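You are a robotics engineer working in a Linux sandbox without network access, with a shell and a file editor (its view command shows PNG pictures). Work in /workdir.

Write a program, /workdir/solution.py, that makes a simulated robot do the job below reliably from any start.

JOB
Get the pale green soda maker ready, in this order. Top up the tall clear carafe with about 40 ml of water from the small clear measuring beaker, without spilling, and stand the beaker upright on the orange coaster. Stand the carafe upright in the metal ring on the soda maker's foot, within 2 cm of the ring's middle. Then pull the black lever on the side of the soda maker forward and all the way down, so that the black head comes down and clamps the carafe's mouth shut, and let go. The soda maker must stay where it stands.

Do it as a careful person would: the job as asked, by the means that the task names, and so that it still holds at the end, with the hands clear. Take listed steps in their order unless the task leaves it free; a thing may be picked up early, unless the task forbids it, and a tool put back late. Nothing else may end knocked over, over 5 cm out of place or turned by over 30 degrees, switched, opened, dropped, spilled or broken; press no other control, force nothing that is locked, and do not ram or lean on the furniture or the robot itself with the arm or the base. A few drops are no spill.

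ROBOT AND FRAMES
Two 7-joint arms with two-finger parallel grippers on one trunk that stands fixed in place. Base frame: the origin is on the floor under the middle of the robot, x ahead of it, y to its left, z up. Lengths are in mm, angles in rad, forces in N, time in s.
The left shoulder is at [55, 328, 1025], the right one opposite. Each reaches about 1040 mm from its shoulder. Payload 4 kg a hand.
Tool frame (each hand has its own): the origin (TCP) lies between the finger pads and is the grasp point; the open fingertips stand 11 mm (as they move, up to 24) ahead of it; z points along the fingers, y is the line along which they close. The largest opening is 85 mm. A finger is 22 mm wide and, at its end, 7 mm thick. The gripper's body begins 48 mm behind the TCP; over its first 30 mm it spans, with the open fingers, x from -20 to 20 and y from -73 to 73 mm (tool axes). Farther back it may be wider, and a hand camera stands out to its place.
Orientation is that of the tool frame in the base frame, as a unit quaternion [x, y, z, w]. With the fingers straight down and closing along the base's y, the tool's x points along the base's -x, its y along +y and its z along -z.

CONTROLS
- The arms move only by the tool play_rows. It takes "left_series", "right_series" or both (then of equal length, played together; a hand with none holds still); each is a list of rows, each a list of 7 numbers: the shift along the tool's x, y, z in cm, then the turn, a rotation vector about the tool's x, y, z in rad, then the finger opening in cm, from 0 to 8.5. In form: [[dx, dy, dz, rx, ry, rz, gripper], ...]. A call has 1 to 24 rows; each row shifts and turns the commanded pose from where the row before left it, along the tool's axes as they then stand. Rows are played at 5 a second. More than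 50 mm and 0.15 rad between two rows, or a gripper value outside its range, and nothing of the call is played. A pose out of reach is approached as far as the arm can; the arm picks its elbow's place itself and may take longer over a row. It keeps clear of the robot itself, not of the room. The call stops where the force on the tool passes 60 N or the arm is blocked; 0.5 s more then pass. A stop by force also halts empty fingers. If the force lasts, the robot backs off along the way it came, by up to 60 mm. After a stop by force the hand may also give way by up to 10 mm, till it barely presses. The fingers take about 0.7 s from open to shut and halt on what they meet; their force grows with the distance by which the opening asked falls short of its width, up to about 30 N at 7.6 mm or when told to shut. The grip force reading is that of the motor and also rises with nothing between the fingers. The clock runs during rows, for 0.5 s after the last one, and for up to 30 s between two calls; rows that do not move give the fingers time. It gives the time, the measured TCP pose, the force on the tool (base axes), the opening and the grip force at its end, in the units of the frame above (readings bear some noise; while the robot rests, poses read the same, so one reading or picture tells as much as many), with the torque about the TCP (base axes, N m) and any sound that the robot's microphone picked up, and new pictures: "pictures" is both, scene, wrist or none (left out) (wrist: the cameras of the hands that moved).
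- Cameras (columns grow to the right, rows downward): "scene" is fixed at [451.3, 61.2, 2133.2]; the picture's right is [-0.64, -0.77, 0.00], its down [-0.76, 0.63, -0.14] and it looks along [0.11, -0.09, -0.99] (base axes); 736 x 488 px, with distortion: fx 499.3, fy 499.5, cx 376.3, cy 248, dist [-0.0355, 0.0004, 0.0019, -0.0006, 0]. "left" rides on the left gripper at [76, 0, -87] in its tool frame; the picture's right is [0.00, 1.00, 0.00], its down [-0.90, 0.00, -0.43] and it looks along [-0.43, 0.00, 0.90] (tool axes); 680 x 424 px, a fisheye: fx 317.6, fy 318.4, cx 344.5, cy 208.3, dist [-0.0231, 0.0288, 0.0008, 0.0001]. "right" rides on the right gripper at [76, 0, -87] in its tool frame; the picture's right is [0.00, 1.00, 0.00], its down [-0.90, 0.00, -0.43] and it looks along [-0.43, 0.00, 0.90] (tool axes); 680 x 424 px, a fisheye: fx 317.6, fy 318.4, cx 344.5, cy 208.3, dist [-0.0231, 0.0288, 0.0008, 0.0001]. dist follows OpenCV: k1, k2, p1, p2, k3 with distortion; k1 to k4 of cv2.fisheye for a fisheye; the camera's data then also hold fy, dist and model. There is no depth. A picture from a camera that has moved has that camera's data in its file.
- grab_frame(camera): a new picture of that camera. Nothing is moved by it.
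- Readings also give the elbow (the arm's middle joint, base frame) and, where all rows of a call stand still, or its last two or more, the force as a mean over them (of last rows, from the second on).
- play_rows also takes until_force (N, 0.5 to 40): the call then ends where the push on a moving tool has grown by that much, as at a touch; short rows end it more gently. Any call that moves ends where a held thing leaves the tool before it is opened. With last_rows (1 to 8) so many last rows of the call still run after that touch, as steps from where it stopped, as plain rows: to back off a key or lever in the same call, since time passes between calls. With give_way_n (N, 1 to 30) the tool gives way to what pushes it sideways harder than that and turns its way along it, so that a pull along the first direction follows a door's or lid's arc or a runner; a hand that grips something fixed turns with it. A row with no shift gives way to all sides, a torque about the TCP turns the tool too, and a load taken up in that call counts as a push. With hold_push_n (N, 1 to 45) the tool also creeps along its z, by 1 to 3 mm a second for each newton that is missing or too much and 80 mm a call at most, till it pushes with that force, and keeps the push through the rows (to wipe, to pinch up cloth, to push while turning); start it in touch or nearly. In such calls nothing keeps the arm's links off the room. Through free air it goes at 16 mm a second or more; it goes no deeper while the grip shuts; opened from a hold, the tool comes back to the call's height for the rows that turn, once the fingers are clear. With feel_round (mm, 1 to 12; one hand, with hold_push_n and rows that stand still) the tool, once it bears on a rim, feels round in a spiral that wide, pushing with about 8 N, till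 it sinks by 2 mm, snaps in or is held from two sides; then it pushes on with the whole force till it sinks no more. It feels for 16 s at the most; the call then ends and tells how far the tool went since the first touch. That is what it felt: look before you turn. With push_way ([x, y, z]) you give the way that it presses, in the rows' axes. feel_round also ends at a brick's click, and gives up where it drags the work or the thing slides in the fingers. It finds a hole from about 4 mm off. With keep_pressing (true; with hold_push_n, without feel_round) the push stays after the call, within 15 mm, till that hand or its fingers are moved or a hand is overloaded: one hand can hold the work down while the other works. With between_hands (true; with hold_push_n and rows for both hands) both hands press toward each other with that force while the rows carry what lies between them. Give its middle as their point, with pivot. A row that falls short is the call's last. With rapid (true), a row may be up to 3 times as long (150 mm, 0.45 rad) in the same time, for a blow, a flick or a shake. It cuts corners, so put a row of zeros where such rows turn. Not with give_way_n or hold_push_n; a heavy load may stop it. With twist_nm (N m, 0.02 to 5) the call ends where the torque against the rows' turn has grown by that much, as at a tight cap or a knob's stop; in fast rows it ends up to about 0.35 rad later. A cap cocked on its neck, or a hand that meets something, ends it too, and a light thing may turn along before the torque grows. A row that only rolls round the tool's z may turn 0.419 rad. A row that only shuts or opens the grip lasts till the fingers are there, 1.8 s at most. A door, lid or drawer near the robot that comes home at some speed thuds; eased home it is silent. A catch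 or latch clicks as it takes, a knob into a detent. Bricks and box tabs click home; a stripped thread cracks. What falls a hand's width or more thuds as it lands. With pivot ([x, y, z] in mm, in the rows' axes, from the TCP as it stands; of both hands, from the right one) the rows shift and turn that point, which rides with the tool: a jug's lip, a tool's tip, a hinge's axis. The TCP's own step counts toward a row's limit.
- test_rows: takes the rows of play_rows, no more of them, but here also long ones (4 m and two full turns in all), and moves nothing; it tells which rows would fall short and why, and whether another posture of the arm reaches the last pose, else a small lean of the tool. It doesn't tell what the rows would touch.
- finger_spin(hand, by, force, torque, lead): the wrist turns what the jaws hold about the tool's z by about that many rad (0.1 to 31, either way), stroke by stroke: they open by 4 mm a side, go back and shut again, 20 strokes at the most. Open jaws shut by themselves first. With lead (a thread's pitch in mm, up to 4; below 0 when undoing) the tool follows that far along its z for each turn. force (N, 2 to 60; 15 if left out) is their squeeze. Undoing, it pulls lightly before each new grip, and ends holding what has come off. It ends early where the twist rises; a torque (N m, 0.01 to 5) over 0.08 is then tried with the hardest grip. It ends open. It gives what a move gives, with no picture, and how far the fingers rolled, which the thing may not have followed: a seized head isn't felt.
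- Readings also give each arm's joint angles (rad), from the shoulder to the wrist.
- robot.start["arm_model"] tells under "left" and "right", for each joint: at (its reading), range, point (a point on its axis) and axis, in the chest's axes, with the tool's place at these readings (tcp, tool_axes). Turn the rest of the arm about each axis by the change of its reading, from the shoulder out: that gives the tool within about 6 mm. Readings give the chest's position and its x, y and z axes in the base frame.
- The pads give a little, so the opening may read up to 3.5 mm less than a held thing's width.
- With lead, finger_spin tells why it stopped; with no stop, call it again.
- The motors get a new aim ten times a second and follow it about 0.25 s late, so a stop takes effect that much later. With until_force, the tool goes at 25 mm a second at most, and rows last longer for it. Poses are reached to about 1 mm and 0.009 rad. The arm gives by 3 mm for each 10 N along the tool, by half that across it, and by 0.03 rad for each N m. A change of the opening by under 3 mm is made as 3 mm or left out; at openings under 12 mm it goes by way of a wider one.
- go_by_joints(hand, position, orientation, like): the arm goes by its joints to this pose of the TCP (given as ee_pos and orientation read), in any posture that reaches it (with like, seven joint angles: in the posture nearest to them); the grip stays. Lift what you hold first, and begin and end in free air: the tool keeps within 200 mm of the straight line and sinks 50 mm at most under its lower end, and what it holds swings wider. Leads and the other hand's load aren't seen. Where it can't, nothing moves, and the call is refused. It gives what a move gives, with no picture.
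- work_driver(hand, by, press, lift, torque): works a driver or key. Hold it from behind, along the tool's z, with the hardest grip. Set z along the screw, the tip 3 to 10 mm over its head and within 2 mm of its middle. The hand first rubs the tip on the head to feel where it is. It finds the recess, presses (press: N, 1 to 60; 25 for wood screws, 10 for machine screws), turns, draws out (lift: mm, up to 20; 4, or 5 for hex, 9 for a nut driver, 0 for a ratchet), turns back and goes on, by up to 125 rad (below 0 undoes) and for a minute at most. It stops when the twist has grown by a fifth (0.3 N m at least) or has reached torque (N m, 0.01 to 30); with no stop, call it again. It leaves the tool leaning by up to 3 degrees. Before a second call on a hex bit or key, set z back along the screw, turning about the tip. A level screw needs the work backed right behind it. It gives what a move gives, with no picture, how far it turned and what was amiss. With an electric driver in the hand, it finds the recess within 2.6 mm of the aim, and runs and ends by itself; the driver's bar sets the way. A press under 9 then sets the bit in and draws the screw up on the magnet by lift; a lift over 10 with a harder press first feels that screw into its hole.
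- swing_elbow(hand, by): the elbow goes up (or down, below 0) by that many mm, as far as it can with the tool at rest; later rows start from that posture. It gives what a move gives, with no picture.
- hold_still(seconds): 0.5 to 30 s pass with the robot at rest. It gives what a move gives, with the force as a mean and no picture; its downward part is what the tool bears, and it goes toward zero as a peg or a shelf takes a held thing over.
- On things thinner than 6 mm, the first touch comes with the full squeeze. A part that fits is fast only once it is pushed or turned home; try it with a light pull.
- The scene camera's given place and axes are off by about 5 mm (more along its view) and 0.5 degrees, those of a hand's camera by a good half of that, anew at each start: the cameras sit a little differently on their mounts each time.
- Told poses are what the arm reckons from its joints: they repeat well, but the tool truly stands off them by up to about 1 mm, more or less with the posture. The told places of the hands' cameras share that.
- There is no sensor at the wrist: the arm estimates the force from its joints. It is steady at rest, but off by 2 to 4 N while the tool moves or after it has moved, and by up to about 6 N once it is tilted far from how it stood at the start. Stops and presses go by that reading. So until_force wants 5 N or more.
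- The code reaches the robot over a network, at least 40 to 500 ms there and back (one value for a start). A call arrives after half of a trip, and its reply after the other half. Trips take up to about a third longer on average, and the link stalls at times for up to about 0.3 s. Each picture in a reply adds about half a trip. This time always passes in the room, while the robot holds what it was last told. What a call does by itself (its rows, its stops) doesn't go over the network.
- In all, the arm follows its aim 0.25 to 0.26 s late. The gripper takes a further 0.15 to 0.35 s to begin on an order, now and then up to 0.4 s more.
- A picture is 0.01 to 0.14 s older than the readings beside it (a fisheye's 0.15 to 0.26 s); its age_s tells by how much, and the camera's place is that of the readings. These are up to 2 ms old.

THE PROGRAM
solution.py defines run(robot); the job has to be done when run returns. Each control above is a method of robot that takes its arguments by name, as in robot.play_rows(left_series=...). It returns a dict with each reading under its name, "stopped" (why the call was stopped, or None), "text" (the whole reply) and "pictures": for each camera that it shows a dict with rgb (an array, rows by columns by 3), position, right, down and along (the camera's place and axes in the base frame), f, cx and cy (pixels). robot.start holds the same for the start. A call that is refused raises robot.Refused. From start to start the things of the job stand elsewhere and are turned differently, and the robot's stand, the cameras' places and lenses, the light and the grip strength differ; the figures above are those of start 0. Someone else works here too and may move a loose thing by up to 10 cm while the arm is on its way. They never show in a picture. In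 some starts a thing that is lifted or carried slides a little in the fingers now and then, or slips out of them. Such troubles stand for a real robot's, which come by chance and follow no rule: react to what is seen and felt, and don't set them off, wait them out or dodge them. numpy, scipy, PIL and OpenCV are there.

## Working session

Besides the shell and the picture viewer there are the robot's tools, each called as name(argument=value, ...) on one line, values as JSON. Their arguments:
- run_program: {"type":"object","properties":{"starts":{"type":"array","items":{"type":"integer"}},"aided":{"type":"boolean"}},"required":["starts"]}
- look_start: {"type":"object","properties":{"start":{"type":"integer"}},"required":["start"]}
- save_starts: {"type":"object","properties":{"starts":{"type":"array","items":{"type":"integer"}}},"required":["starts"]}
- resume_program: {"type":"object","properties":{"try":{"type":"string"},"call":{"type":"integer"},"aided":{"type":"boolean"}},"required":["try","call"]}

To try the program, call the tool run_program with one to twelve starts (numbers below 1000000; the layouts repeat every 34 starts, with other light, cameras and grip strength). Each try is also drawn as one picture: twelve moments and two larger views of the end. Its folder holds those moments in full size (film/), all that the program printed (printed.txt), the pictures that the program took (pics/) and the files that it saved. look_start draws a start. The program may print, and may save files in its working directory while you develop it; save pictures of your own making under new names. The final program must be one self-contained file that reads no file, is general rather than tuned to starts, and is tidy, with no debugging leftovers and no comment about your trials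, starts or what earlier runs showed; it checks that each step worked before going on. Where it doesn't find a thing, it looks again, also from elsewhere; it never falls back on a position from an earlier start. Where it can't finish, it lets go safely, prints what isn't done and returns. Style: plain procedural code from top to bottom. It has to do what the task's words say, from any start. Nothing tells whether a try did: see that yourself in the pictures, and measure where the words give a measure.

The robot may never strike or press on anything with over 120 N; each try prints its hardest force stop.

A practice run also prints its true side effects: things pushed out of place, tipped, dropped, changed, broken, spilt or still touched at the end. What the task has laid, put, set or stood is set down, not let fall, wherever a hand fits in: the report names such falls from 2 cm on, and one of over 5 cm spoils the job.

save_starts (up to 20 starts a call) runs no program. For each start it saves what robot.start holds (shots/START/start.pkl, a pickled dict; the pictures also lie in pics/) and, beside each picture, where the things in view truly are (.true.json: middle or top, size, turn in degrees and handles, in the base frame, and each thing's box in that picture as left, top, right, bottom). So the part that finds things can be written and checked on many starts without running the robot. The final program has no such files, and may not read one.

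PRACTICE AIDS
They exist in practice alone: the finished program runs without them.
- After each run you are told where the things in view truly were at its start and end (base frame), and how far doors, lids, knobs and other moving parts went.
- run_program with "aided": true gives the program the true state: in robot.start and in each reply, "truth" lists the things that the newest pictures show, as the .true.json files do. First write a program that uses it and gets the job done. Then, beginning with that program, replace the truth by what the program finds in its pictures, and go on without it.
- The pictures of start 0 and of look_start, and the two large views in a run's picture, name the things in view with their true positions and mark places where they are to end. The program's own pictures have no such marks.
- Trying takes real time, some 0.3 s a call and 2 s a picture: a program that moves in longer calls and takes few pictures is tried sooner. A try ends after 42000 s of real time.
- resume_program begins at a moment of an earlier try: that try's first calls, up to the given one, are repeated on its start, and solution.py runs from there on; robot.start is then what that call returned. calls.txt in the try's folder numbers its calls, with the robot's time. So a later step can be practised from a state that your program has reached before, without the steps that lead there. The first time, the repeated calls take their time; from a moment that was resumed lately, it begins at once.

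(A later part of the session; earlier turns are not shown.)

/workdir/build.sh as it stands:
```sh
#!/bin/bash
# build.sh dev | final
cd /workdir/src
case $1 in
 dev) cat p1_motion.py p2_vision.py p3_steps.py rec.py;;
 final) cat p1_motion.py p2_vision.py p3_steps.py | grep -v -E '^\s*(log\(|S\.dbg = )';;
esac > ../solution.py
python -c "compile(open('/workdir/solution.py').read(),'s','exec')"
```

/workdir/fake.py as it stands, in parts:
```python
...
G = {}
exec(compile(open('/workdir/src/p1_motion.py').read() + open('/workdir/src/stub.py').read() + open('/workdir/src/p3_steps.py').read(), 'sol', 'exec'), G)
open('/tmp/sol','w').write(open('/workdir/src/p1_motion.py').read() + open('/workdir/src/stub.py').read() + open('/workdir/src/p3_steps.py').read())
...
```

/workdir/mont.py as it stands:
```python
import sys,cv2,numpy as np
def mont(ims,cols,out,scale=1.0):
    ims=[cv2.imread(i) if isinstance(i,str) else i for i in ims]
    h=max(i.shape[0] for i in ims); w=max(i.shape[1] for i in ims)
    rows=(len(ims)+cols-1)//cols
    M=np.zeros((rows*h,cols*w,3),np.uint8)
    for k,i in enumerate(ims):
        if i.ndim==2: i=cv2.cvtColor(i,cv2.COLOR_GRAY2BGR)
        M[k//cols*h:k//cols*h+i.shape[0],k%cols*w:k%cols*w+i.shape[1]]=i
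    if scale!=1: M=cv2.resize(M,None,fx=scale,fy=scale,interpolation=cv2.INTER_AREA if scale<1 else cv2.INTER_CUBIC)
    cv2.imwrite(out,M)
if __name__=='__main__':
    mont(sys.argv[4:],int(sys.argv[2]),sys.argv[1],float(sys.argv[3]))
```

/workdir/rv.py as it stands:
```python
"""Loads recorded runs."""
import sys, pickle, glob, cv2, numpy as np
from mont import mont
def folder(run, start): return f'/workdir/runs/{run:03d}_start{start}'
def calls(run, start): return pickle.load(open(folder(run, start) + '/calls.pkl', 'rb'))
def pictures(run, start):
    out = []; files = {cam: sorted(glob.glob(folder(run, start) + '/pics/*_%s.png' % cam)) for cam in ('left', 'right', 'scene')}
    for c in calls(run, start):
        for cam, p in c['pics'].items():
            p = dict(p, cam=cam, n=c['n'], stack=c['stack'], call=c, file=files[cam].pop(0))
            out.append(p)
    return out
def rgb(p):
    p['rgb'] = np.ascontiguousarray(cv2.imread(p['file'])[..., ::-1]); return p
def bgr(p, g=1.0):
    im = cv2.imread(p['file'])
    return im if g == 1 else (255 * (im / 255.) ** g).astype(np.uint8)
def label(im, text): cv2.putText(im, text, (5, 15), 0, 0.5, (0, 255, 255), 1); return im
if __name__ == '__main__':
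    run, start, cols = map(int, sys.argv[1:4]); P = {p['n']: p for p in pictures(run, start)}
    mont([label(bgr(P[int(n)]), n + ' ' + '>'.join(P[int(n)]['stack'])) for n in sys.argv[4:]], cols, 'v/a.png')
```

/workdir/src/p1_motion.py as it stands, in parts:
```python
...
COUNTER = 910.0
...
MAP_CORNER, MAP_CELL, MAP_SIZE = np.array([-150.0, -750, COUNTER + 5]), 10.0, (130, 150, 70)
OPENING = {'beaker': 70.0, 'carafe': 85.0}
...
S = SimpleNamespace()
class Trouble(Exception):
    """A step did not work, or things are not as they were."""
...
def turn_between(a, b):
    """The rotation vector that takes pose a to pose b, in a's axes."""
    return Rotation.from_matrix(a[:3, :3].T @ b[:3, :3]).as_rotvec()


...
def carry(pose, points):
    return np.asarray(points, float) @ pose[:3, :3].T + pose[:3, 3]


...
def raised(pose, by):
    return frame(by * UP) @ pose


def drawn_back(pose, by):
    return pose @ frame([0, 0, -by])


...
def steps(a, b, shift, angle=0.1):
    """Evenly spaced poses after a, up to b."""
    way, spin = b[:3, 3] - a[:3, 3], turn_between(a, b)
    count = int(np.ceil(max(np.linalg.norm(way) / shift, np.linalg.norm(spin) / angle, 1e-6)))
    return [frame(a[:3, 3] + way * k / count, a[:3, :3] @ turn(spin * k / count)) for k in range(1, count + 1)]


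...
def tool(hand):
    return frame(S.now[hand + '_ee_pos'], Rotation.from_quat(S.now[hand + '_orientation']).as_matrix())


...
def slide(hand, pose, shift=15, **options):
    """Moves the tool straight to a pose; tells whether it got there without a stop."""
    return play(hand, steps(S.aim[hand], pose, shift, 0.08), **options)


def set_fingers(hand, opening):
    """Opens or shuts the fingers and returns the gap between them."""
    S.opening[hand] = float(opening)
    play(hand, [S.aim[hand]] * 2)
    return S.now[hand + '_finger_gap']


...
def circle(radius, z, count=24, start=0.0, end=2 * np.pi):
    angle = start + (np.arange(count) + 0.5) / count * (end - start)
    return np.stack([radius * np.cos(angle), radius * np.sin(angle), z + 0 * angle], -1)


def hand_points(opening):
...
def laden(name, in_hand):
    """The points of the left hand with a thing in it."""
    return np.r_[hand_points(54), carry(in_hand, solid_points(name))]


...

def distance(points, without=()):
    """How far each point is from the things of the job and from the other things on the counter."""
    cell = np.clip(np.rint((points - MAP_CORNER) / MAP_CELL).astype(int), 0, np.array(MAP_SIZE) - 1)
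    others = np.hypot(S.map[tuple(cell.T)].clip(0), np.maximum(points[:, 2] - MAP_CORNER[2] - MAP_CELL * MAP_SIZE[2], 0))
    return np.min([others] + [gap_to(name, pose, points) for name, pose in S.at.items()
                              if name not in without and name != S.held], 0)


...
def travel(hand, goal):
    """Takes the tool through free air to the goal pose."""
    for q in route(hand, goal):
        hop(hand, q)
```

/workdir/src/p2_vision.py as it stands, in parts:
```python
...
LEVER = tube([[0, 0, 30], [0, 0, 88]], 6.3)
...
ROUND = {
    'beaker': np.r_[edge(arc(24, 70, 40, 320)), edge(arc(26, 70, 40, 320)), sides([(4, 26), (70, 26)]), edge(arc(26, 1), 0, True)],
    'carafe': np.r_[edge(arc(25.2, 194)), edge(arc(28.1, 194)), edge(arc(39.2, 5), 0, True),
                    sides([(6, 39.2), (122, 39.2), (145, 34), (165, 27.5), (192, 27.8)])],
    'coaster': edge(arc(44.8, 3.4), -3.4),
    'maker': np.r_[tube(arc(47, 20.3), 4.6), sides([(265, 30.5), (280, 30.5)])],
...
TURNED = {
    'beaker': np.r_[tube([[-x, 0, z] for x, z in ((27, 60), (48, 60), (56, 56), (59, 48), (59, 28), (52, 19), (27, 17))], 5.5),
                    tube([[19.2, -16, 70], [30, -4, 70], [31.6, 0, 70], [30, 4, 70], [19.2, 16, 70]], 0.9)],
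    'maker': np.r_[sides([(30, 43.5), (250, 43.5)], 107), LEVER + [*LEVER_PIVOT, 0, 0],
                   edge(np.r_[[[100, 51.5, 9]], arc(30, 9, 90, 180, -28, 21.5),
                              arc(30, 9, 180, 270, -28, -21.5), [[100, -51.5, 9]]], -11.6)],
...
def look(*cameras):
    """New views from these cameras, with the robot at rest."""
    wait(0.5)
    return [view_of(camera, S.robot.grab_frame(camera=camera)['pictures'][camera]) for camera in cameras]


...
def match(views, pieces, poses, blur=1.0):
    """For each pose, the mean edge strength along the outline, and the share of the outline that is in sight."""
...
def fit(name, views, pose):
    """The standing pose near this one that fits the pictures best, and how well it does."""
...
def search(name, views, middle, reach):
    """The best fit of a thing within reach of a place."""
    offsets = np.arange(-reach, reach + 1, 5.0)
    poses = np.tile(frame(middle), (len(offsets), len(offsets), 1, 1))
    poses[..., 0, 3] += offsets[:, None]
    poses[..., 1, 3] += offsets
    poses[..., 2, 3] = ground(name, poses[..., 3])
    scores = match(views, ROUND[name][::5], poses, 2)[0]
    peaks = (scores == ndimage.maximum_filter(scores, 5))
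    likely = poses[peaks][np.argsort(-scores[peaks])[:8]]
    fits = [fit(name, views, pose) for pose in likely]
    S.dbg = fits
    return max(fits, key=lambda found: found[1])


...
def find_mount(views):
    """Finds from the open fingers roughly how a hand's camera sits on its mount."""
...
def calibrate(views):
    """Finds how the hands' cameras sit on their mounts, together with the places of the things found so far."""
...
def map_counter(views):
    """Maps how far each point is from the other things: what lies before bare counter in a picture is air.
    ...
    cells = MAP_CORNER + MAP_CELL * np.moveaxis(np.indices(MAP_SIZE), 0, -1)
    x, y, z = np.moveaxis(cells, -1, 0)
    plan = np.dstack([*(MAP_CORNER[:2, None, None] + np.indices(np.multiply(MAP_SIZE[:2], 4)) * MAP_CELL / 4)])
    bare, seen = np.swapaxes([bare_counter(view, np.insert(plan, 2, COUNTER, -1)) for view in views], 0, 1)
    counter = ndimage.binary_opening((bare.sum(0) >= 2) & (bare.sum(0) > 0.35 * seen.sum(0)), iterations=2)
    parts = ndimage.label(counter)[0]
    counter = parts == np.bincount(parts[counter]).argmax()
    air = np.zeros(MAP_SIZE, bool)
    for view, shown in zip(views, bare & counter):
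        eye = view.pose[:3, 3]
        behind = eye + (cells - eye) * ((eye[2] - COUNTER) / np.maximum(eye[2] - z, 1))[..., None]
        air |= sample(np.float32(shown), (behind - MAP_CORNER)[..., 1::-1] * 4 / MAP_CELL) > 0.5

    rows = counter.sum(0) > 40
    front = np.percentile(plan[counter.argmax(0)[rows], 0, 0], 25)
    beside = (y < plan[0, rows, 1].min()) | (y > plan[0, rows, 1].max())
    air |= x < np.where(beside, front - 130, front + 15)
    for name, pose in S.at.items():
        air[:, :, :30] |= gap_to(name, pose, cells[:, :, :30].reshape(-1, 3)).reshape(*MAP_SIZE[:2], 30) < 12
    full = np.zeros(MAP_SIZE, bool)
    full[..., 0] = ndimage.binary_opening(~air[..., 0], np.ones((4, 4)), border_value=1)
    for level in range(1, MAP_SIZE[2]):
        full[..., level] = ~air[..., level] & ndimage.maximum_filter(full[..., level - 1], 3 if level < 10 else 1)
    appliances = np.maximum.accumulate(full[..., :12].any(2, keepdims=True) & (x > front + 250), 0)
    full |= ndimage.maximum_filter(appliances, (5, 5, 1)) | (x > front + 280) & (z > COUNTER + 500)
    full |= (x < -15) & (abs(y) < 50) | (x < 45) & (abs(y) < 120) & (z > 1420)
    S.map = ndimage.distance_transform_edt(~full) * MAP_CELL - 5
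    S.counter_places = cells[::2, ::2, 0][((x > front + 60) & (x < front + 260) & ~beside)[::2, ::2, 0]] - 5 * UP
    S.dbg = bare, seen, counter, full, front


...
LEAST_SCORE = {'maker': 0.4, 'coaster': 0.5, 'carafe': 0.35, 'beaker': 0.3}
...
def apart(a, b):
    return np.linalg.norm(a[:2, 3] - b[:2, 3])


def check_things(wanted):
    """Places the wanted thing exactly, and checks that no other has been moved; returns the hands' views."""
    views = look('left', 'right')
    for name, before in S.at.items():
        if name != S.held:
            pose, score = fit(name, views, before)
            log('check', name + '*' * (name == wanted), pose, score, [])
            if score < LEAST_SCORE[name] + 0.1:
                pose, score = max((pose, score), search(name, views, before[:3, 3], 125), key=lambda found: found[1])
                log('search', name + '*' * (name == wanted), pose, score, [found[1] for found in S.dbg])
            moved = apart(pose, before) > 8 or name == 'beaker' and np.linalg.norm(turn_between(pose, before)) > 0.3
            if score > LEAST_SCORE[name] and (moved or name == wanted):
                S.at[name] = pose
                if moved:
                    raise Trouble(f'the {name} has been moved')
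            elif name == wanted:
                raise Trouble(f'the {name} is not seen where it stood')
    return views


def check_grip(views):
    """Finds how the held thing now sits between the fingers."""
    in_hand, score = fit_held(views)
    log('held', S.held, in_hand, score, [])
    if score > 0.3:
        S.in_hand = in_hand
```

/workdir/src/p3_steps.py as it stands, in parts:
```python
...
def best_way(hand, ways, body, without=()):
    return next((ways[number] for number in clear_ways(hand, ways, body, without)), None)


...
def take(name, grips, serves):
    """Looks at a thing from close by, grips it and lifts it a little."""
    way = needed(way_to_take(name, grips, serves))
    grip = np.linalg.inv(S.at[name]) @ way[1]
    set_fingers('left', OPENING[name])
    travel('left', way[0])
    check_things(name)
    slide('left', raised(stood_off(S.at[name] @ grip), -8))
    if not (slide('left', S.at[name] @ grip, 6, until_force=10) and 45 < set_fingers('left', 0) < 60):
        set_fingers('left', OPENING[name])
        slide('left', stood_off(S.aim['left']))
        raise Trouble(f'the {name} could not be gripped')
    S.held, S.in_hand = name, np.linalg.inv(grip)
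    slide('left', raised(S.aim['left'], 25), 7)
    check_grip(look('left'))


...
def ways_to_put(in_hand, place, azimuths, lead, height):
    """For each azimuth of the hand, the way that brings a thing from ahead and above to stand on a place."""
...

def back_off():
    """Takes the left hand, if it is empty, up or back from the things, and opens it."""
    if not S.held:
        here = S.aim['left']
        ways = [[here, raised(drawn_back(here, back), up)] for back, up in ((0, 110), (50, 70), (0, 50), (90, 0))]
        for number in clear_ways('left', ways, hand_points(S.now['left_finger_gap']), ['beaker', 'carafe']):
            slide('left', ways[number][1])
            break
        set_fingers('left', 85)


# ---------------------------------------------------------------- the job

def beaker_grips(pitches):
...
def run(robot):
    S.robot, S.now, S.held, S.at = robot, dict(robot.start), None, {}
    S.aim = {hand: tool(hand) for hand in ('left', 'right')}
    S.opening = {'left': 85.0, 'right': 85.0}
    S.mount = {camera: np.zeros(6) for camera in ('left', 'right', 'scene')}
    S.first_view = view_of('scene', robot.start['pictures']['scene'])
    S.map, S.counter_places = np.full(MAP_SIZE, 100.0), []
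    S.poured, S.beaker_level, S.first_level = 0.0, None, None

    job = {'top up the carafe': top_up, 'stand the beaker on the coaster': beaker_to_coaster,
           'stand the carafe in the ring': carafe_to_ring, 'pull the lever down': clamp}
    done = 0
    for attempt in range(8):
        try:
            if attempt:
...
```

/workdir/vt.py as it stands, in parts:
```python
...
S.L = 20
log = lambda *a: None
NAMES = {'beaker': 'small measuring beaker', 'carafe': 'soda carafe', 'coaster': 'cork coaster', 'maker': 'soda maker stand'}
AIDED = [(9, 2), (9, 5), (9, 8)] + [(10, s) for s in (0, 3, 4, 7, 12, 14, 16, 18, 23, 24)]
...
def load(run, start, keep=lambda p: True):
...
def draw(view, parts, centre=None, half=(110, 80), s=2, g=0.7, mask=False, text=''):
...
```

```bash
cd /workdir && grep -E '##|STOP|take>' runs/012_start12/log.txt | grep -v -E 'check (maker|coaster|carafe) |search (maker|coaster)|look ' | cut -c1-170 | head -70
```

```text
   ## survey maker [756, -60, 910] score 1.08 err [0.8, 0.0, 0.0] yaw -0  1.08 0.30 0.23 0.17
   ## survey coaster [760, 91, 910] score 1.44 err [1.7, 0.2, 0.0] yaw 0  1.44 0.36 0.30 0.00
   ## survey carafe [533, 88, 910] score 0.71 err [0.3, 0.1, 0.0] yaw 0  0.71 0.27 0.26 0.22
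   ## survey beaker [566, -31, 910] score 0.45 err [-0.0, -0.1, 0.0] yaw -2  0.45 0.28 0.23 0.21
28 t100.1 top_up>take_beaker>take>set_fingers>play  l [376.0, 293.2, 1230.8] q[-0.9, -0.3, 0.1, 2.2, -1.2, 1.6, 1.9] F[1.3, -0.5, -1.2] gap 70.6
29 t111.2 top_up>take_beaker>take>travel>hop  l [400.8, 20.1, 1332.3] q[0.2, 0.2, -0.2, 0.8, -0.5, 1.8, 0.1] F[1.1, -0.6, -0.5] gap 70.6
30 t114.1 top_up>take_beaker>take>travel>hop  l [564.9, -30.9, 1054.1] q[0.6, 0.8, 0.0, 0.6, -0.0, 1.7, -0.5] F[1.0, 0.5, 0.3] gap 70.6
   ## check beaker* [565, -31, 910] score 0.72 err [-1.0, 0.1, 0.0] yaw -1  
34 t117.8 top_up>take_beaker>take>slide>play  l [564.7, -30.8, 1046.6] q[0.6, 0.8, 0.0, 0.6, -0.0, 1.7, -0.5] F[0.9, 0.1, 1.2] gap 70.6
35 t121.7 top_up>take_beaker>take>slide>play  l [566.0, -30.9, 988.4] q[0.6, 0.8, 0.0, 0.8, -0.0, 1.5, -0.5] F[1.2, 1.2, 1.6] gap 70.6
   STOP stopped in row 13 (left hand): the force on the tool changed by as much as was asked; the commanded pose now l
36 t123.0 top_up>take_beaker>take>set_fingers>play  l [564.6, -30.2, 988.2] q[0.6, 0.8, 0.0, 0.8, -0.0, 1.5, -0.5] F[1.4, 1.9, 3.1] gap 70.6
37 t125.3 top_up>take_beaker>take>slide>play  l [565.0, -31.6, 1082.8] q[0.6, 0.9, 0.0, 0.4, -0.0, 1.9, -0.5] F[0.1, -0.6, -0.5] gap 70.6
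   ## TROUBLE the beaker could not be gripped
   ## survey maker [754, -59, 910] score 1.10 err [-0.6, 0.6, 0.0] yaw 0  1.10 0.27 0.17 0.16
   ## survey coaster [757, 91, 910] score 1.58 err [-0.9, 0.4, 0.0] yaw 0  1.58 0.36 0.32 0.28
   ## survey carafe [533, 88, 910] score 0.74 err [0.0, 0.5, 0.0] yaw 0  0.74 0.28 0.28 0.27
   ## survey beaker [565, -31, 910] score 0.44 err [-0.6, 0.3, 0.0] yaw -1  0.44 0.32 0.28 0.26
63 t206.0 top_up>take_beaker>take>set_fingers>play  l [353.2, 313.9, 1233.6] q[1.0, -1.1, 0.6, 2.2, 0.2, 0.6, 0.4] F[1.3, -1.0, -0.5] gap 70.6
64 t209.6 top_up>take_beaker>take>travel>hop>hop  l [475.2, 154.0, 1299.1] q[0.9, -0.1, 0.4, 1.4, 0.1, 1.2, -0.1] F[-0.1, 1.0, 0.1] gap 70.6
65 t213.2 top_up>take_beaker>take>travel>hop>hop  l [565.5, -30.4, 1054.0] q[0.6, 0.8, 0.0, 0.6, -0.0, 1.7, -0.5] F[0.5, 0.2, 0.6] gap 70.6
   ## check beaker* [565, -31, 910] score 0.73 err [-0.9, 0.1, 0.0] yaw -1  
69 t217.2 top_up>take_beaker>take>slide>play  l [565.0, -30.5, 1046.3] q[0.6, 0.8, 0.0, 0.6, -0.0, 1.7, -0.5] F[1.0, 0.3, 1.3] gap 70.6
70 t221.1 top_up>take_beaker>take>slide>play  l [565.5, -30.5, 987.8] q[0.6, 0.8, 0.0, 0.8, -0.0, 1.5, -0.5] F[-1.4, 0.6, 0.6] gap 70.6
   STOP stopped in row 13 (left hand): the force on the tool changed by as much as was asked; the commanded pose now l
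71 t222.4 top_up>take_beaker>take>set_fingers>play  l [565.2, -30.4, 988.1] q[0.6, 0.8, 0.0, 0.8, -0.0, 1.5, -0.5] F[-0.1, 1.9, 2.4] gap 69.8
72 t224.7 top_up>take_beaker>take>slide>play  l [565.1, -31.3, 1081.4] q[0.6, 0.9, 0.0, 0.4, -0.0, 1.9, -0.5] F[1.3, -0.2, -0.3] gap 70.6
   ## TROUBLE the beaker could not be gripped
   ## survey maker [755, -60, 910] score 1.06 err [-0.4, -0.4, 0.0] yaw 0  1.06 0.23 0.19 0.15
   ## survey coaster [757, 91, 910] score 1.49 err [-0.9, -0.5, 0.0] yaw 0  1.49 0.38 0.33 0.00
   ## survey carafe [533, 88, 910] score 0.70 err [-0.1, -0.5, 0.0] yaw 0  0.70 0.38 0.25 0.21
   ## survey beaker [565, -32, 910] score 0.43 err [-0.7, -0.6, 0.0] yaw -2  0.43 0.26 0.21 0.21
99 t303.1 top_up>take_beaker>take>set_fingers>play  l [379.1, 262.7, 1228.5] q[0.9, -0.9, 0.5, 2.3, 0.2, 0.5, 0.2] F[0.7, 0.2, 0.0] gap 70.6
100 t306.8 top_up>take_beaker>take>travel>hop  l [483.9, 119.4, 1308.4] q[0.8, -0.0, 0.3, 1.3, 0.1, 1.3, -0.2] F[-0.9, 1.8, 0.4] gap 70.6
101 t310.1 top_up>take_beaker>take>travel>hop  l [564.9, -31.1, 1054.3] q[0.6, 0.8, 0.0, 0.6, -0.0, 1.7, -0.5] F[1.7, 0.3, 0.8] gap 70.6
   ## check beaker* [565, -31, 910] score 0.67 err [-1.0, -0.1, 0.0] yaw -1  
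105 t313.9 top_up>take_beaker>take>slide>play  l [564.7, -31.2, 1046.4] q[0.6, 0.8, 0.0, 0.6, -0.0, 1.7, -0.5] F[1.2, 0.7, 0.9] gap 70.6
106 t317.8 top_up>take_beaker>take>slide>play  l [565.5, -30.9, 988.1] q[0.6, 0.8, 0.0, 0.8, -0.0, 1.5, -0.5] F[0.4, 0.2, 2.2] gap 70.6
   STOP stopped in row 13 (left hand): the force on the tool changed by as much as was asked; the commanded pose now l
107 t319.0 top_up>take_beaker>take>set_fingers>play  l [565.2, -30.9, 988.3] q[0.6, 0.8, 0.0, 0.8, -0.0, 1.5, -0.5] F[-0.5, 1.3, 3.9] gap 70.6
108 t321.4 top_up>take_beaker>take>slide>play  l [564.4, -31.7, 1083.0] q[0.6, 0.9, 0.0, 0.4, -0.0, 1.9, -0.5] F[0.7, 0.0, -0.2] gap 70.6
   ## TROUBLE the beaker could not be gripped
   ## survey maker [755, -60, 910] score 1.06 err [-0.3, 0.2, 0.0] yaw 0  1.06 0.26 0.18 0.17
   ## survey coaster [757, 91, 910] score 1.51 err [-0.7, 0.0, 0.0] yaw 0  1.51 0.42 0.32 0.00
   ## survey carafe [533, 88, 910] score 0.68 err [0.0, 0.1, 0.0] yaw 0  0.68 0.28 0.27 0.20
   ## survey beaker [565, -31, 910] score 0.45 err [-0.5, -0.2, 0.0] yaw -1  0.45 0.31 0.24 0.23
134 t405.7 top_up>take_beaker>take>set_fingers>play  l [394.0, 316.8, 1230.3] q[-1.0, -0.2, 0.0, 2.1, -1.2, 1.6, 2.0] F[0.2, -0.4, -1.2] gap 70.6
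135 t412.9 top_up>take_beaker>take>travel>hop  l [323.6, 172.3, 1241.9] q[-0.6, -0.3, -0.1, 1.9, -1.0, 1.7, 1.6] F[1.9, -1.5, 0.8] gap 70.6
136 t417.6 top_up>take_beaker>take>travel>hop  l [351.0, 130.1, 1217.9] q[-0.2, -0.1, -0.2, 1.6, -0.8, 1.6, 0.4] F[0.5, -0.4, 1.6] gap 70.6
137 t422.2 top_up>take_beaker>take>travel>hop  l [391.7, 24.0, 1150.6] q[0.3, 0.2, -0.1, 1.4, -0.5, 1.5, 1.6] F[1.9, -1.4, 1.3] gap 70.6
138 t430.0 top_up>take_beaker>take>travel>hop  l [464.5, -21.9, 1134.9] q[0.6, 0.6, 0.0, 0.8, -0.3, 1.8, -0.8] F[0.2, -0.9, 1.8] gap 70.6
139 t432.1 top_up>take_beaker>take>travel>hop  l [565.7, -31.1, 1054.3] q[0.6, 0.8, 0.0, 0.5, -0.0, 1.8, -0.5] F[0.3, 0.4, 1.0] gap 70.6
   ## check beaker* [565, -31, 910] score 0.72 err [-0.7, -0.1, 0.0] yaw -1  
143 t436.0 top_up>take_beaker>take>slide>play  l [565.2, -31.0, 1045.5] q[0.6, 0.8, 0.0, 0.6, 0.0, 1.7, -0.5] F[1.5, 0.0, 1.5] gap 70.6
144 t439.8 top_up>take_beaker>take>slide>play  l [565.8, -31.4, 988.8] q[0.6, 0.8, -0.0, 0.8, 0.0, 1.5, -0.5] F[0.7, 0.6, 2.1] gap 70.6
   STOP stopped in row 13 (left hand): the force on the tool changed by as much as was asked; the commanded pose now l
145 t441.1 top_up>take_beaker>take>set_fingers>play  l [564.7, -30.4, 988.4] q[0.6, 0.8, -0.0, 0.8, 0.0, 1.5, -0.5] F[1.5, 1.3, 2.5] gap 70.6
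146 t443.3 top_up>take_beaker>take>slide>play  l [564.4, -31.2, 1083.3] q[0.6, 0.9, 0.0, 0.4, -0.0, 1.9, -0.5] F[0.6, 0.8, 0.6] gap 70.6
   ## TROUBLE the beaker could not be gripped
   ## survey maker [755, -60, 910] score 1.10 err [-0.5, 0.2, 0.0] yaw 0  1.10 0.25 0.19 0.17
   ## survey coaster [757, 91, 910] score 1.58 err [-0.9, 0.1, 0.0] yaw 0  1.58 0.34 0.32 0.26
   ## survey carafe [533, 88, 910] score 0.75 err [0.0, 0.3, 0.0] yaw 0  0.75 0.29 0.28 0.23
   ## survey beaker [565, -31, 910] score 0.44 err [-0.5, -0.1, 0.0] yaw -2  0.44 0.31 0.28 0.22
174 t527.4 top_up>take_beaker>take>set_fingers>play  l [346.2, 288.5, 1232.7] q[1.0, -1.1, 0.4, 2.3, 0.5, 0.6, -0.1] F[0.7, -1.0, -0.9] gap 70.6
175 t531.1 top_up>take_beaker>take>travel>hop  l [450.8, 147.2, 1344.7] q[0.9, -0.1, 0.2, 1.2, 0.3, 1.4, -0.3] F[-1.4, 1.9, 0.0] gap 70.6
176 t534.6 top_up>take_beaker>take>travel>hop  l [564.9, -31.2, 1053.7] q[0.6, 0.8, 0.0, 0.6, -0.0, 1.7, -0.5] F[-0.1, -0.6, 2.9] gap 70.6
   ## check beaker* [565, -31, 910] score 0.71 err [-0.7, 0.2, 0.0] yaw -1  
180 t538.6 top_up>take_beaker>take>slide>play  l [564.5, -30.1, 1046.2] q[0.6, 0.8, 0.0, 0.6, -0.0, 1.7, -0.5] F[0.0, 0.0, 1.4] gap 70.6
181 t542.4 top_up>take_beaker>take>slide>play  l [565.8, -30.4, 988.1] q[0.6, 0.8, -0.0, 0.8, 0.0, 1.5, -0.5] F[1.0, 1.0, 3.0] gap 70.6
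   STOP stopped in row 13 (left hand): the force on the tool changed by as much as was asked; the commanded pose now l
```

```bash
cd /workdir && export OMP_NUM_THREADS=1 OPENBLAS_NUM_THREADS=1 && cat > t_map2.py <<'E'
from vt import *
run,start=map(int,sys.argv[1:3])
C=rv.calls(run,start); n1=[c['n'] for c in C if 'top_up' in c['stack']][0]
V=load(run,start,lambda p:p['n']<n1 and ('survey' in p['stack'] or p['cam']=='scene')); H=[v for v in V if v.camera!='scene']
for cam in('left','right'): find_mount([v for v in V if v.camera==cam])
S.at=C[n1]['at']; calibrate(H); map_counter(V); bare,seen,counter,full,front=S.dbg
sx,sy=S.at['maker'][:2,3]; c=np.array([sx-185,sy-70,1000])
ims=[draw(v,[],c,(100,75),2,mask=True) for v in V]
i,j=((c[:2]-MAP_CORNER[:2])/10).round().astype(int)
for z in (0,3,6,9,11):
    im=np.uint8(full[i-12:i+13,j-16:j+16,z]*200); im=cv2.cvtColor(cv2.resize(im,None,fx=12,fy=12,interpolation=cv2.INTER_NEAREST),cv2.COLOR_GRAY2BGR)
    P=lambda x,y:(int((y+755)*1.2-(j-16)*12),int((x+155)*1.2-(i-12)*12))
    cv2.circle(im,P(sx-185,sy-110),54,(0,0,255)); cv2.line(im,P(sx-185,sy-65),P(sx-185,sy-25),(0,0,255),2); cv2.circle(im,P(*S.at['beaker'][:2,3]),31,(0,255,0))
    ims.append(rv.label(np.ascontiguousarray(im[::-1,::-1]),'z%d'%(915+10*z)))
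mont(ims,4,'v/a.png')
E
python t_map2.py 12 12
```

```text
(no output)
```

View /workdir/v/a.png

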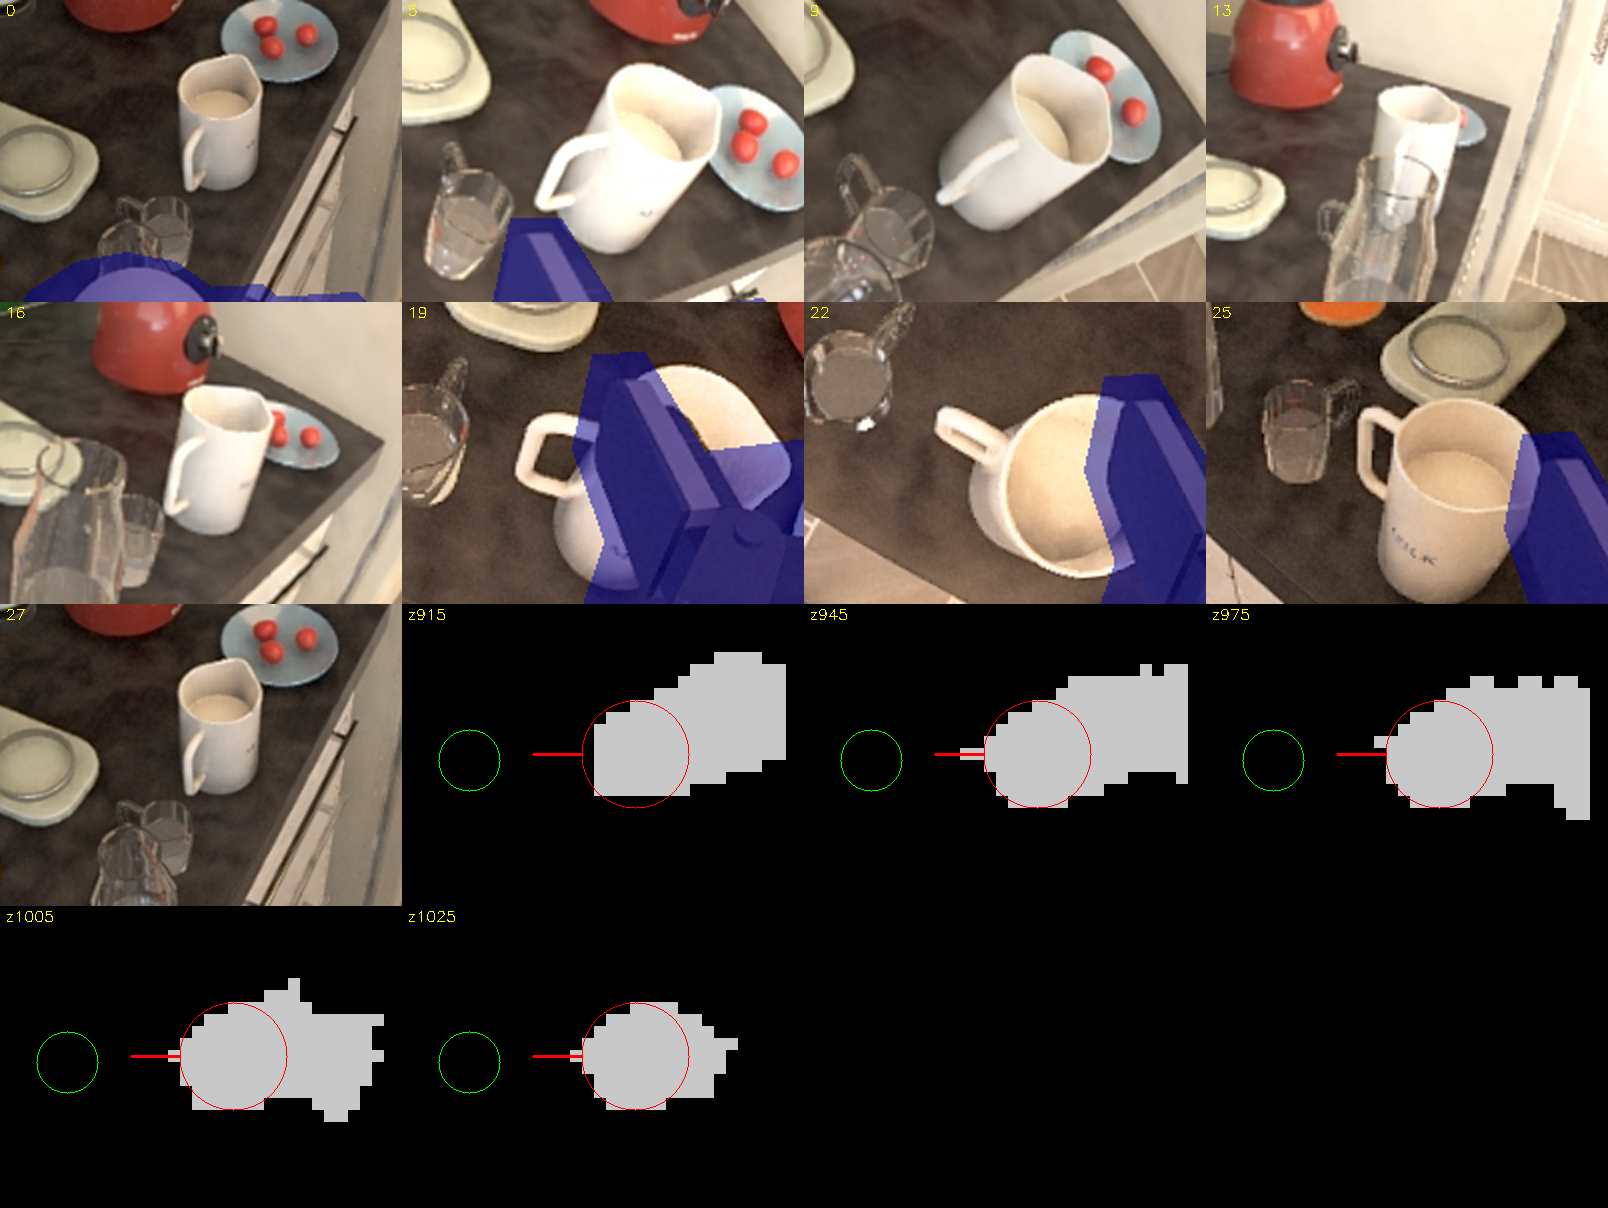

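```bash
cd /workdir && grep -n -E 'look |TROUBLE' runs/012_start0/log.txt | awk '{print $1,$3,$4,$5,$6}' | sed -n '30,60p' | tr '\n' ';'
```

```text
130:103 beaker_to_coaster>stand_on>let_go>check_things>look left  ;131:104 beaker_to_coaster>stand_on>let_go>check_things>look right  ;142:112 carafe_to_ring>take>check_things>look left  ;143:113 carafe_to_ring>take>check_things>look right  ;152:119 carafe_to_ring>take>look left  ;158:125 carafe_to_ring>stand_on>check_things>look left  ;159:126 carafe_to_ring>stand_on>check_things>look right  ;163: TROUBLE the beaker has;165:129 survey>look right  ;170:132 beaker_to_coaster>take_beaker>put_aside>check_things>look left  ;171:133 beaker_to_coaster>take_beaker>put_aside>check_things>look right  ;175: TROUBLE the coaster has;177:136 survey>look right  ;181:141 survey>look right  ;184:145 survey>look right  ;193:152 carafe_to_ring>stand_on>check_things>look left  ;194:153 carafe_to_ring>stand_on>check_things>look right  ;198: TROUBLE the beaker has;204:160 survey>look right  ;207: TROUBLE the coaster was;210:164 survey>look right  ;213: TROUBLE the coaster was;215:167 survey>look right  ;218:171 survey>look right  ;226:177 carafe_to_ring>stand_on>check_things>look left  ;227:178 carafe_to_ring>stand_on>check_things>look right  ;231: TROUBLE the beaker has;233:181 survey>look right  ;236: TROUBLE the coaster was;238:184 survey>look right  ;241:188 survey>look right  ;
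```

```bash
cd /workdir && python rv.py 12 0 2 125 126 129 160; sed -n '163,166p;198,212p' runs/012_start0/log.txt | cut -c1-160
```

```text
   ## TROUBLE the beaker has been moved
127 t319.7 survey>hop  r [353.4, -206.9, 1232.8] q[0.9, -0.8, 0.4, 2.3, 0.1, 0.3, 0.2] F[2.4, 1.8, 3.0] gap 85.1
129 t-1.0 survey>look right
   ## survey maker [701, -59, 910] score 0.93 err [-4.2, 0.6, 0.0] yaw 0  0.93 0.46 0.45 0.41
   ## TROUBLE the beaker has been moved
154 t437.0 survey>hop  r [530.2, -292.5, 1157.3] q[-0.2, -0.1, -0.1, 2.4, 0.6, -0.6, 1.6] F[2.1, 3.5, 1.8] gap 85.1
155 t444.1 survey>hop  r [429.5, -419.1, 1185.0] q[-0.3, -0.5, -0.1, 2.3, 0.1, 0.2, -0.5] F[2.3, 3.9, 1.5] gap 85.1
156 t447.4 survey>hop  r [308.6, -434.8, 1139.9] q[-0.4, -0.7, 0.1, 2.3, -0.1, 0.8, 0.3] F[1.3, 1.9, 1.0] gap 85.1
157 t451.5 survey>hop  r [295.5, -299.9, 1124.8] q[-0.4, -0.7, 0.0, 2.3, -0.5, 1.0, 1.4] F[1.2, 0.1, 1.0] gap 85.1
158 t454.6 survey>hop  r [394.4, -203.3, 1230.2] q[-0.4, -0.4, 0.1, 2.2, -1.3, 1.1, 1.7] F[-0.1, 1.6, -0.5] gap 85.1
160 t-1.0 survey>look right
   ## survey maker [702, -59, 910] score 1.01 err [-3.3, 0.9, 0.0] yaw 0  1.01 0.38 0.38 0.34
   ## survey coaster [713, -56, 910] score 0.00 err [-102.5, -192.0, 0.0] yaw 0  0.00 0.00 0.00 0.00
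   ## TROUBLE the coaster was not found
161 t489.3 survey>hop>hop  r [318.1, -223.1, 1159.7] q[0.3, -0.7, 0.3, 2.3, -0.5, 0.8, 0.9] F[0.5, 1.5, 0.9] gap 85.1
162 t492.5 survey>hop>hop  r [345.1, -233.4, 1234.1] q[1.0, -1.0, 0.5, 2.3, 0.3, 0.4, 0.1] F[0.2, 2.4, 0.4] gap 85.1
164 t-1.0 survey>look right
   ## survey maker [701, -59, 910] score 0.91 err [-4.5, 1.0, 0.0] yaw 0  0.91 0.39 0.37 0.30
   ## survey coaster [713, -51, 910] score 0.00 err [-102.9, -186.9, 0.0] yaw 0  0.00 0.00 0.00 0.00
```

View /workdir/v/a.png

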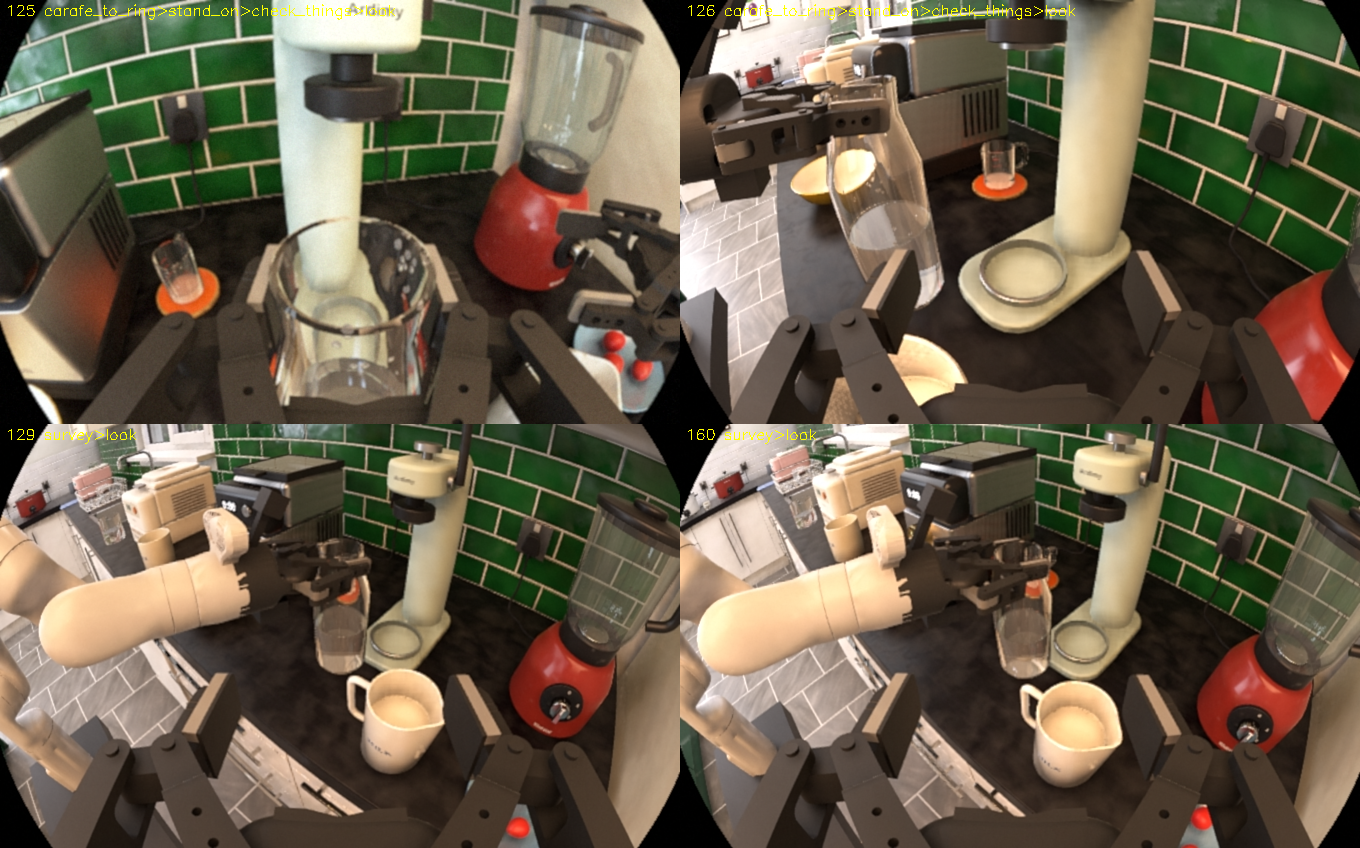

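```bash
cd /workdir && export OMP_NUM_THREADS=1 OPENBLAS_NUM_THREADS=1 && python - <<'E'
p=open('src/p2_vision.py').read()
p=p.replace('''    for view, shown in zip(views, bare & counter):
        eye = view.pose[:3, 3]
''','''    for view, shown, taken in zip(views, bare & counter, seen & ~bare):
        shown &= ndimage.distance_transform_edt(~taken) * MAP_CELL / 4 > (18 if view.camera == 'scene' else 8)
        eye = view.pose[:3, 3]
''')
p=p.replace("S.map = ndimage.distance_transform_edt(~full) * MAP_CELL - 5","S.map = ndimage.distance_transform_edt(~full) * MAP_CELL - 1")
a=p.index('def check_things'); b=p.index('def check_grip')
p=p[:a]+'''def check_things(wanted):
    """Places the wanted thing exactly, and checks that no other has been moved; returns the hands' views.

    The others may be hidden, so each of them gives rise to one more survey at the most.
    """
    views = look('left', 'right')
    for name, before in S.at.items():
        if name == wanted or name != S.held and name not in S.doubted:
            pose, score = fit(name, views, before)
            log('check', name + '*' * (name == wanted), pose, score, [])
            if score < LEAST_SCORE[name] + 0.1:
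                other, other_score = search(name, views, before[:3, 3], 125)
                log('search', name + '*' * (name == wanted), other, other_score, [found[1] for found in S.dbg])
                if other_score > score + 0.15:
                    pose, score = other, other_score
            if score > LEAST_SCORE[name] and apart(pose, before) > 10:
                S.at[name] = pose
                S.doubted.add(name)
                raise Trouble(f'the {name} has been moved')
            if name == wanted:
                if score < LEAST_SCORE[name] or name in TURNED and np.linalg.norm(turn_between(pose, before)) > 0.3:
                    raise Trouble(f'the {name} is not seen as it stood')
                S.at[name] = pose
    return views


'''+p[b:]
p=p.replace('''    scores = match(views, ROUND[name][::5], poses, 2)[0]
''','''    scores = match(views, ROUND[name][::5], poses, 2)[0] * (poses[..., 0, 3] > S.front)
''')
p=p.replace('''    front = np.percentile(''','''    S.front = front = np.percentile(''')
open('src/p2_vision.py','w').write(p)

p=open('src/p1_motion.py').read()
p=p.replace('''def distance(points, without=()):
    """How far each point is from the things of the job and from the other things on the counter."""
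    cell = np.clip(np.rint((points - MAP_CORNER) / MAP_CELL).astype(int), 0, np.array(MAP_SIZE) - 1)
    others = np.hypot(S.map[tuple(cell.T)].clip(0), ''','''def map_cells(points):
    return tuple(np.clip(np.rint((points - MAP_CORNER) / MAP_CELL).astype(int), 0, np.array(MAP_SIZE) - 1).T)


def distance(points, without=()):
    """How far each point is from the things of the job and from the other things on the counter."""
    others = np.hypot(S.map[map_cells(points)].clip(0), ''')
open('src/p1_motion.py','w').write(p)

p=open('src/p3_steps.py').read()
a=p.index('def back_off'); b=p.index('# ---------------------------------------------------------------- the job')
p=p[:a]+'''def back_off():
    """Takes the left hand up or back from the things, and then opens it or takes its load out of the view."""
    here, body = S.aim['left'], laden(S.held, S.in_hand) if S.held else hand_points(S.now['left_finger_gap'])
    ends = [raised(drawn_back(here, back), up) for back, up in ((0, 110), (50, 70), (0, 50), (120, 0))]
    slide('left', (best_way('left', [steps(here, end, 25) for end in ends], body, ['beaker', 'carafe']) or [here])[-1])
    if not S.held:
        return set_fingers('left', 85)
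    ways = [way[:1] for height in (160, 120) for x in (540, 480)
            for way in ways_to_put(S.in_hand, [x, 330, COUNTER], (0, -20, -40, -60), 0, height)]
    travel('left', (best_way('left', ways, body) or [S.aim['left']])[0])


'''+p[b:]
p=p.replace('''    if not (slide('left', S.at[name] @ grip, 6, until_force=10) and 45 < set_fingers('left', 0) < 60):
''','''    free = slide('left', S.at[name] @ grip, 6, until_force=8)
    if not free:
        S.map[map_cells(carry(tool('left'), hand_points(OPENING[name])))] -= 25
    if not (free and 45 < set_fingers('left', 0) < 60):
''')
p=p.replace("S.map, S.counter_places = np.full(MAP_SIZE, 100.0), []","S.map, S.front, S.counter_places, S.doubted = np.full(MAP_SIZE, 100.0), 300, [], set()")
open('src/p3_steps.py','w').write(p)
p=open('vt.py').read()
p=p.replace("log = lambda *a: None","log = lambda *a: None\nS.front = 300")
open('vt.py','w').write(p)
E
python t_map2.py 12 12
```

```text
(no output)
```

View /workdir/v/a.png

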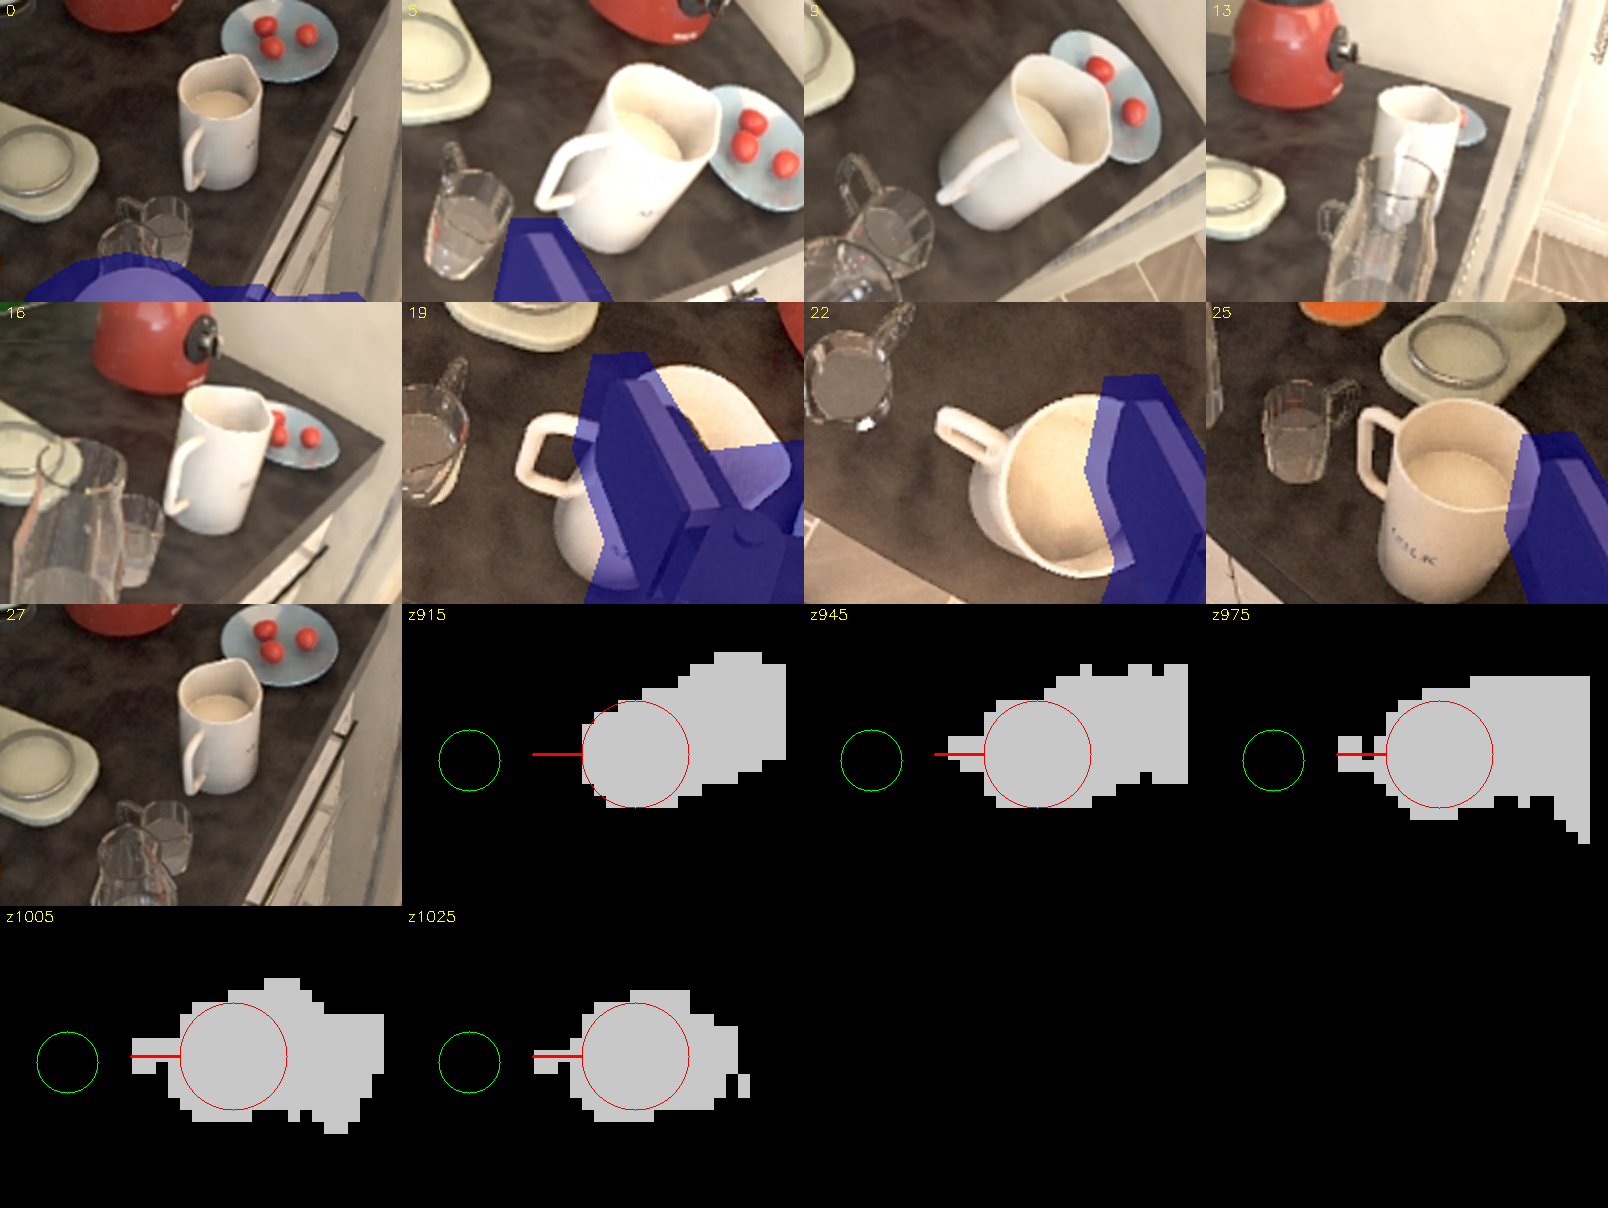

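```bash
cd /workdir && ./build.sh dev && cat > summ.sh <<'E'
#!/bin/bash
# summ.sh RUN : short digest of each try
for d in $(ls -d /workdir/runs/$(printf %03d $1)_start* | sort -V); do
 echo "== $(basename $d): $(grep -E 'LEVEL|POUR|TOUCH|LEVER|TROUBLE|Error' $d/log.txt | sed -E 's/ +## //; s/(LEVEL [^ ]+ [^ ]+).*/\1/' | tr '\n' ';' | cut -c1-600)"
done
E
chmod +x summ.sh
```

```text
(no output)
```

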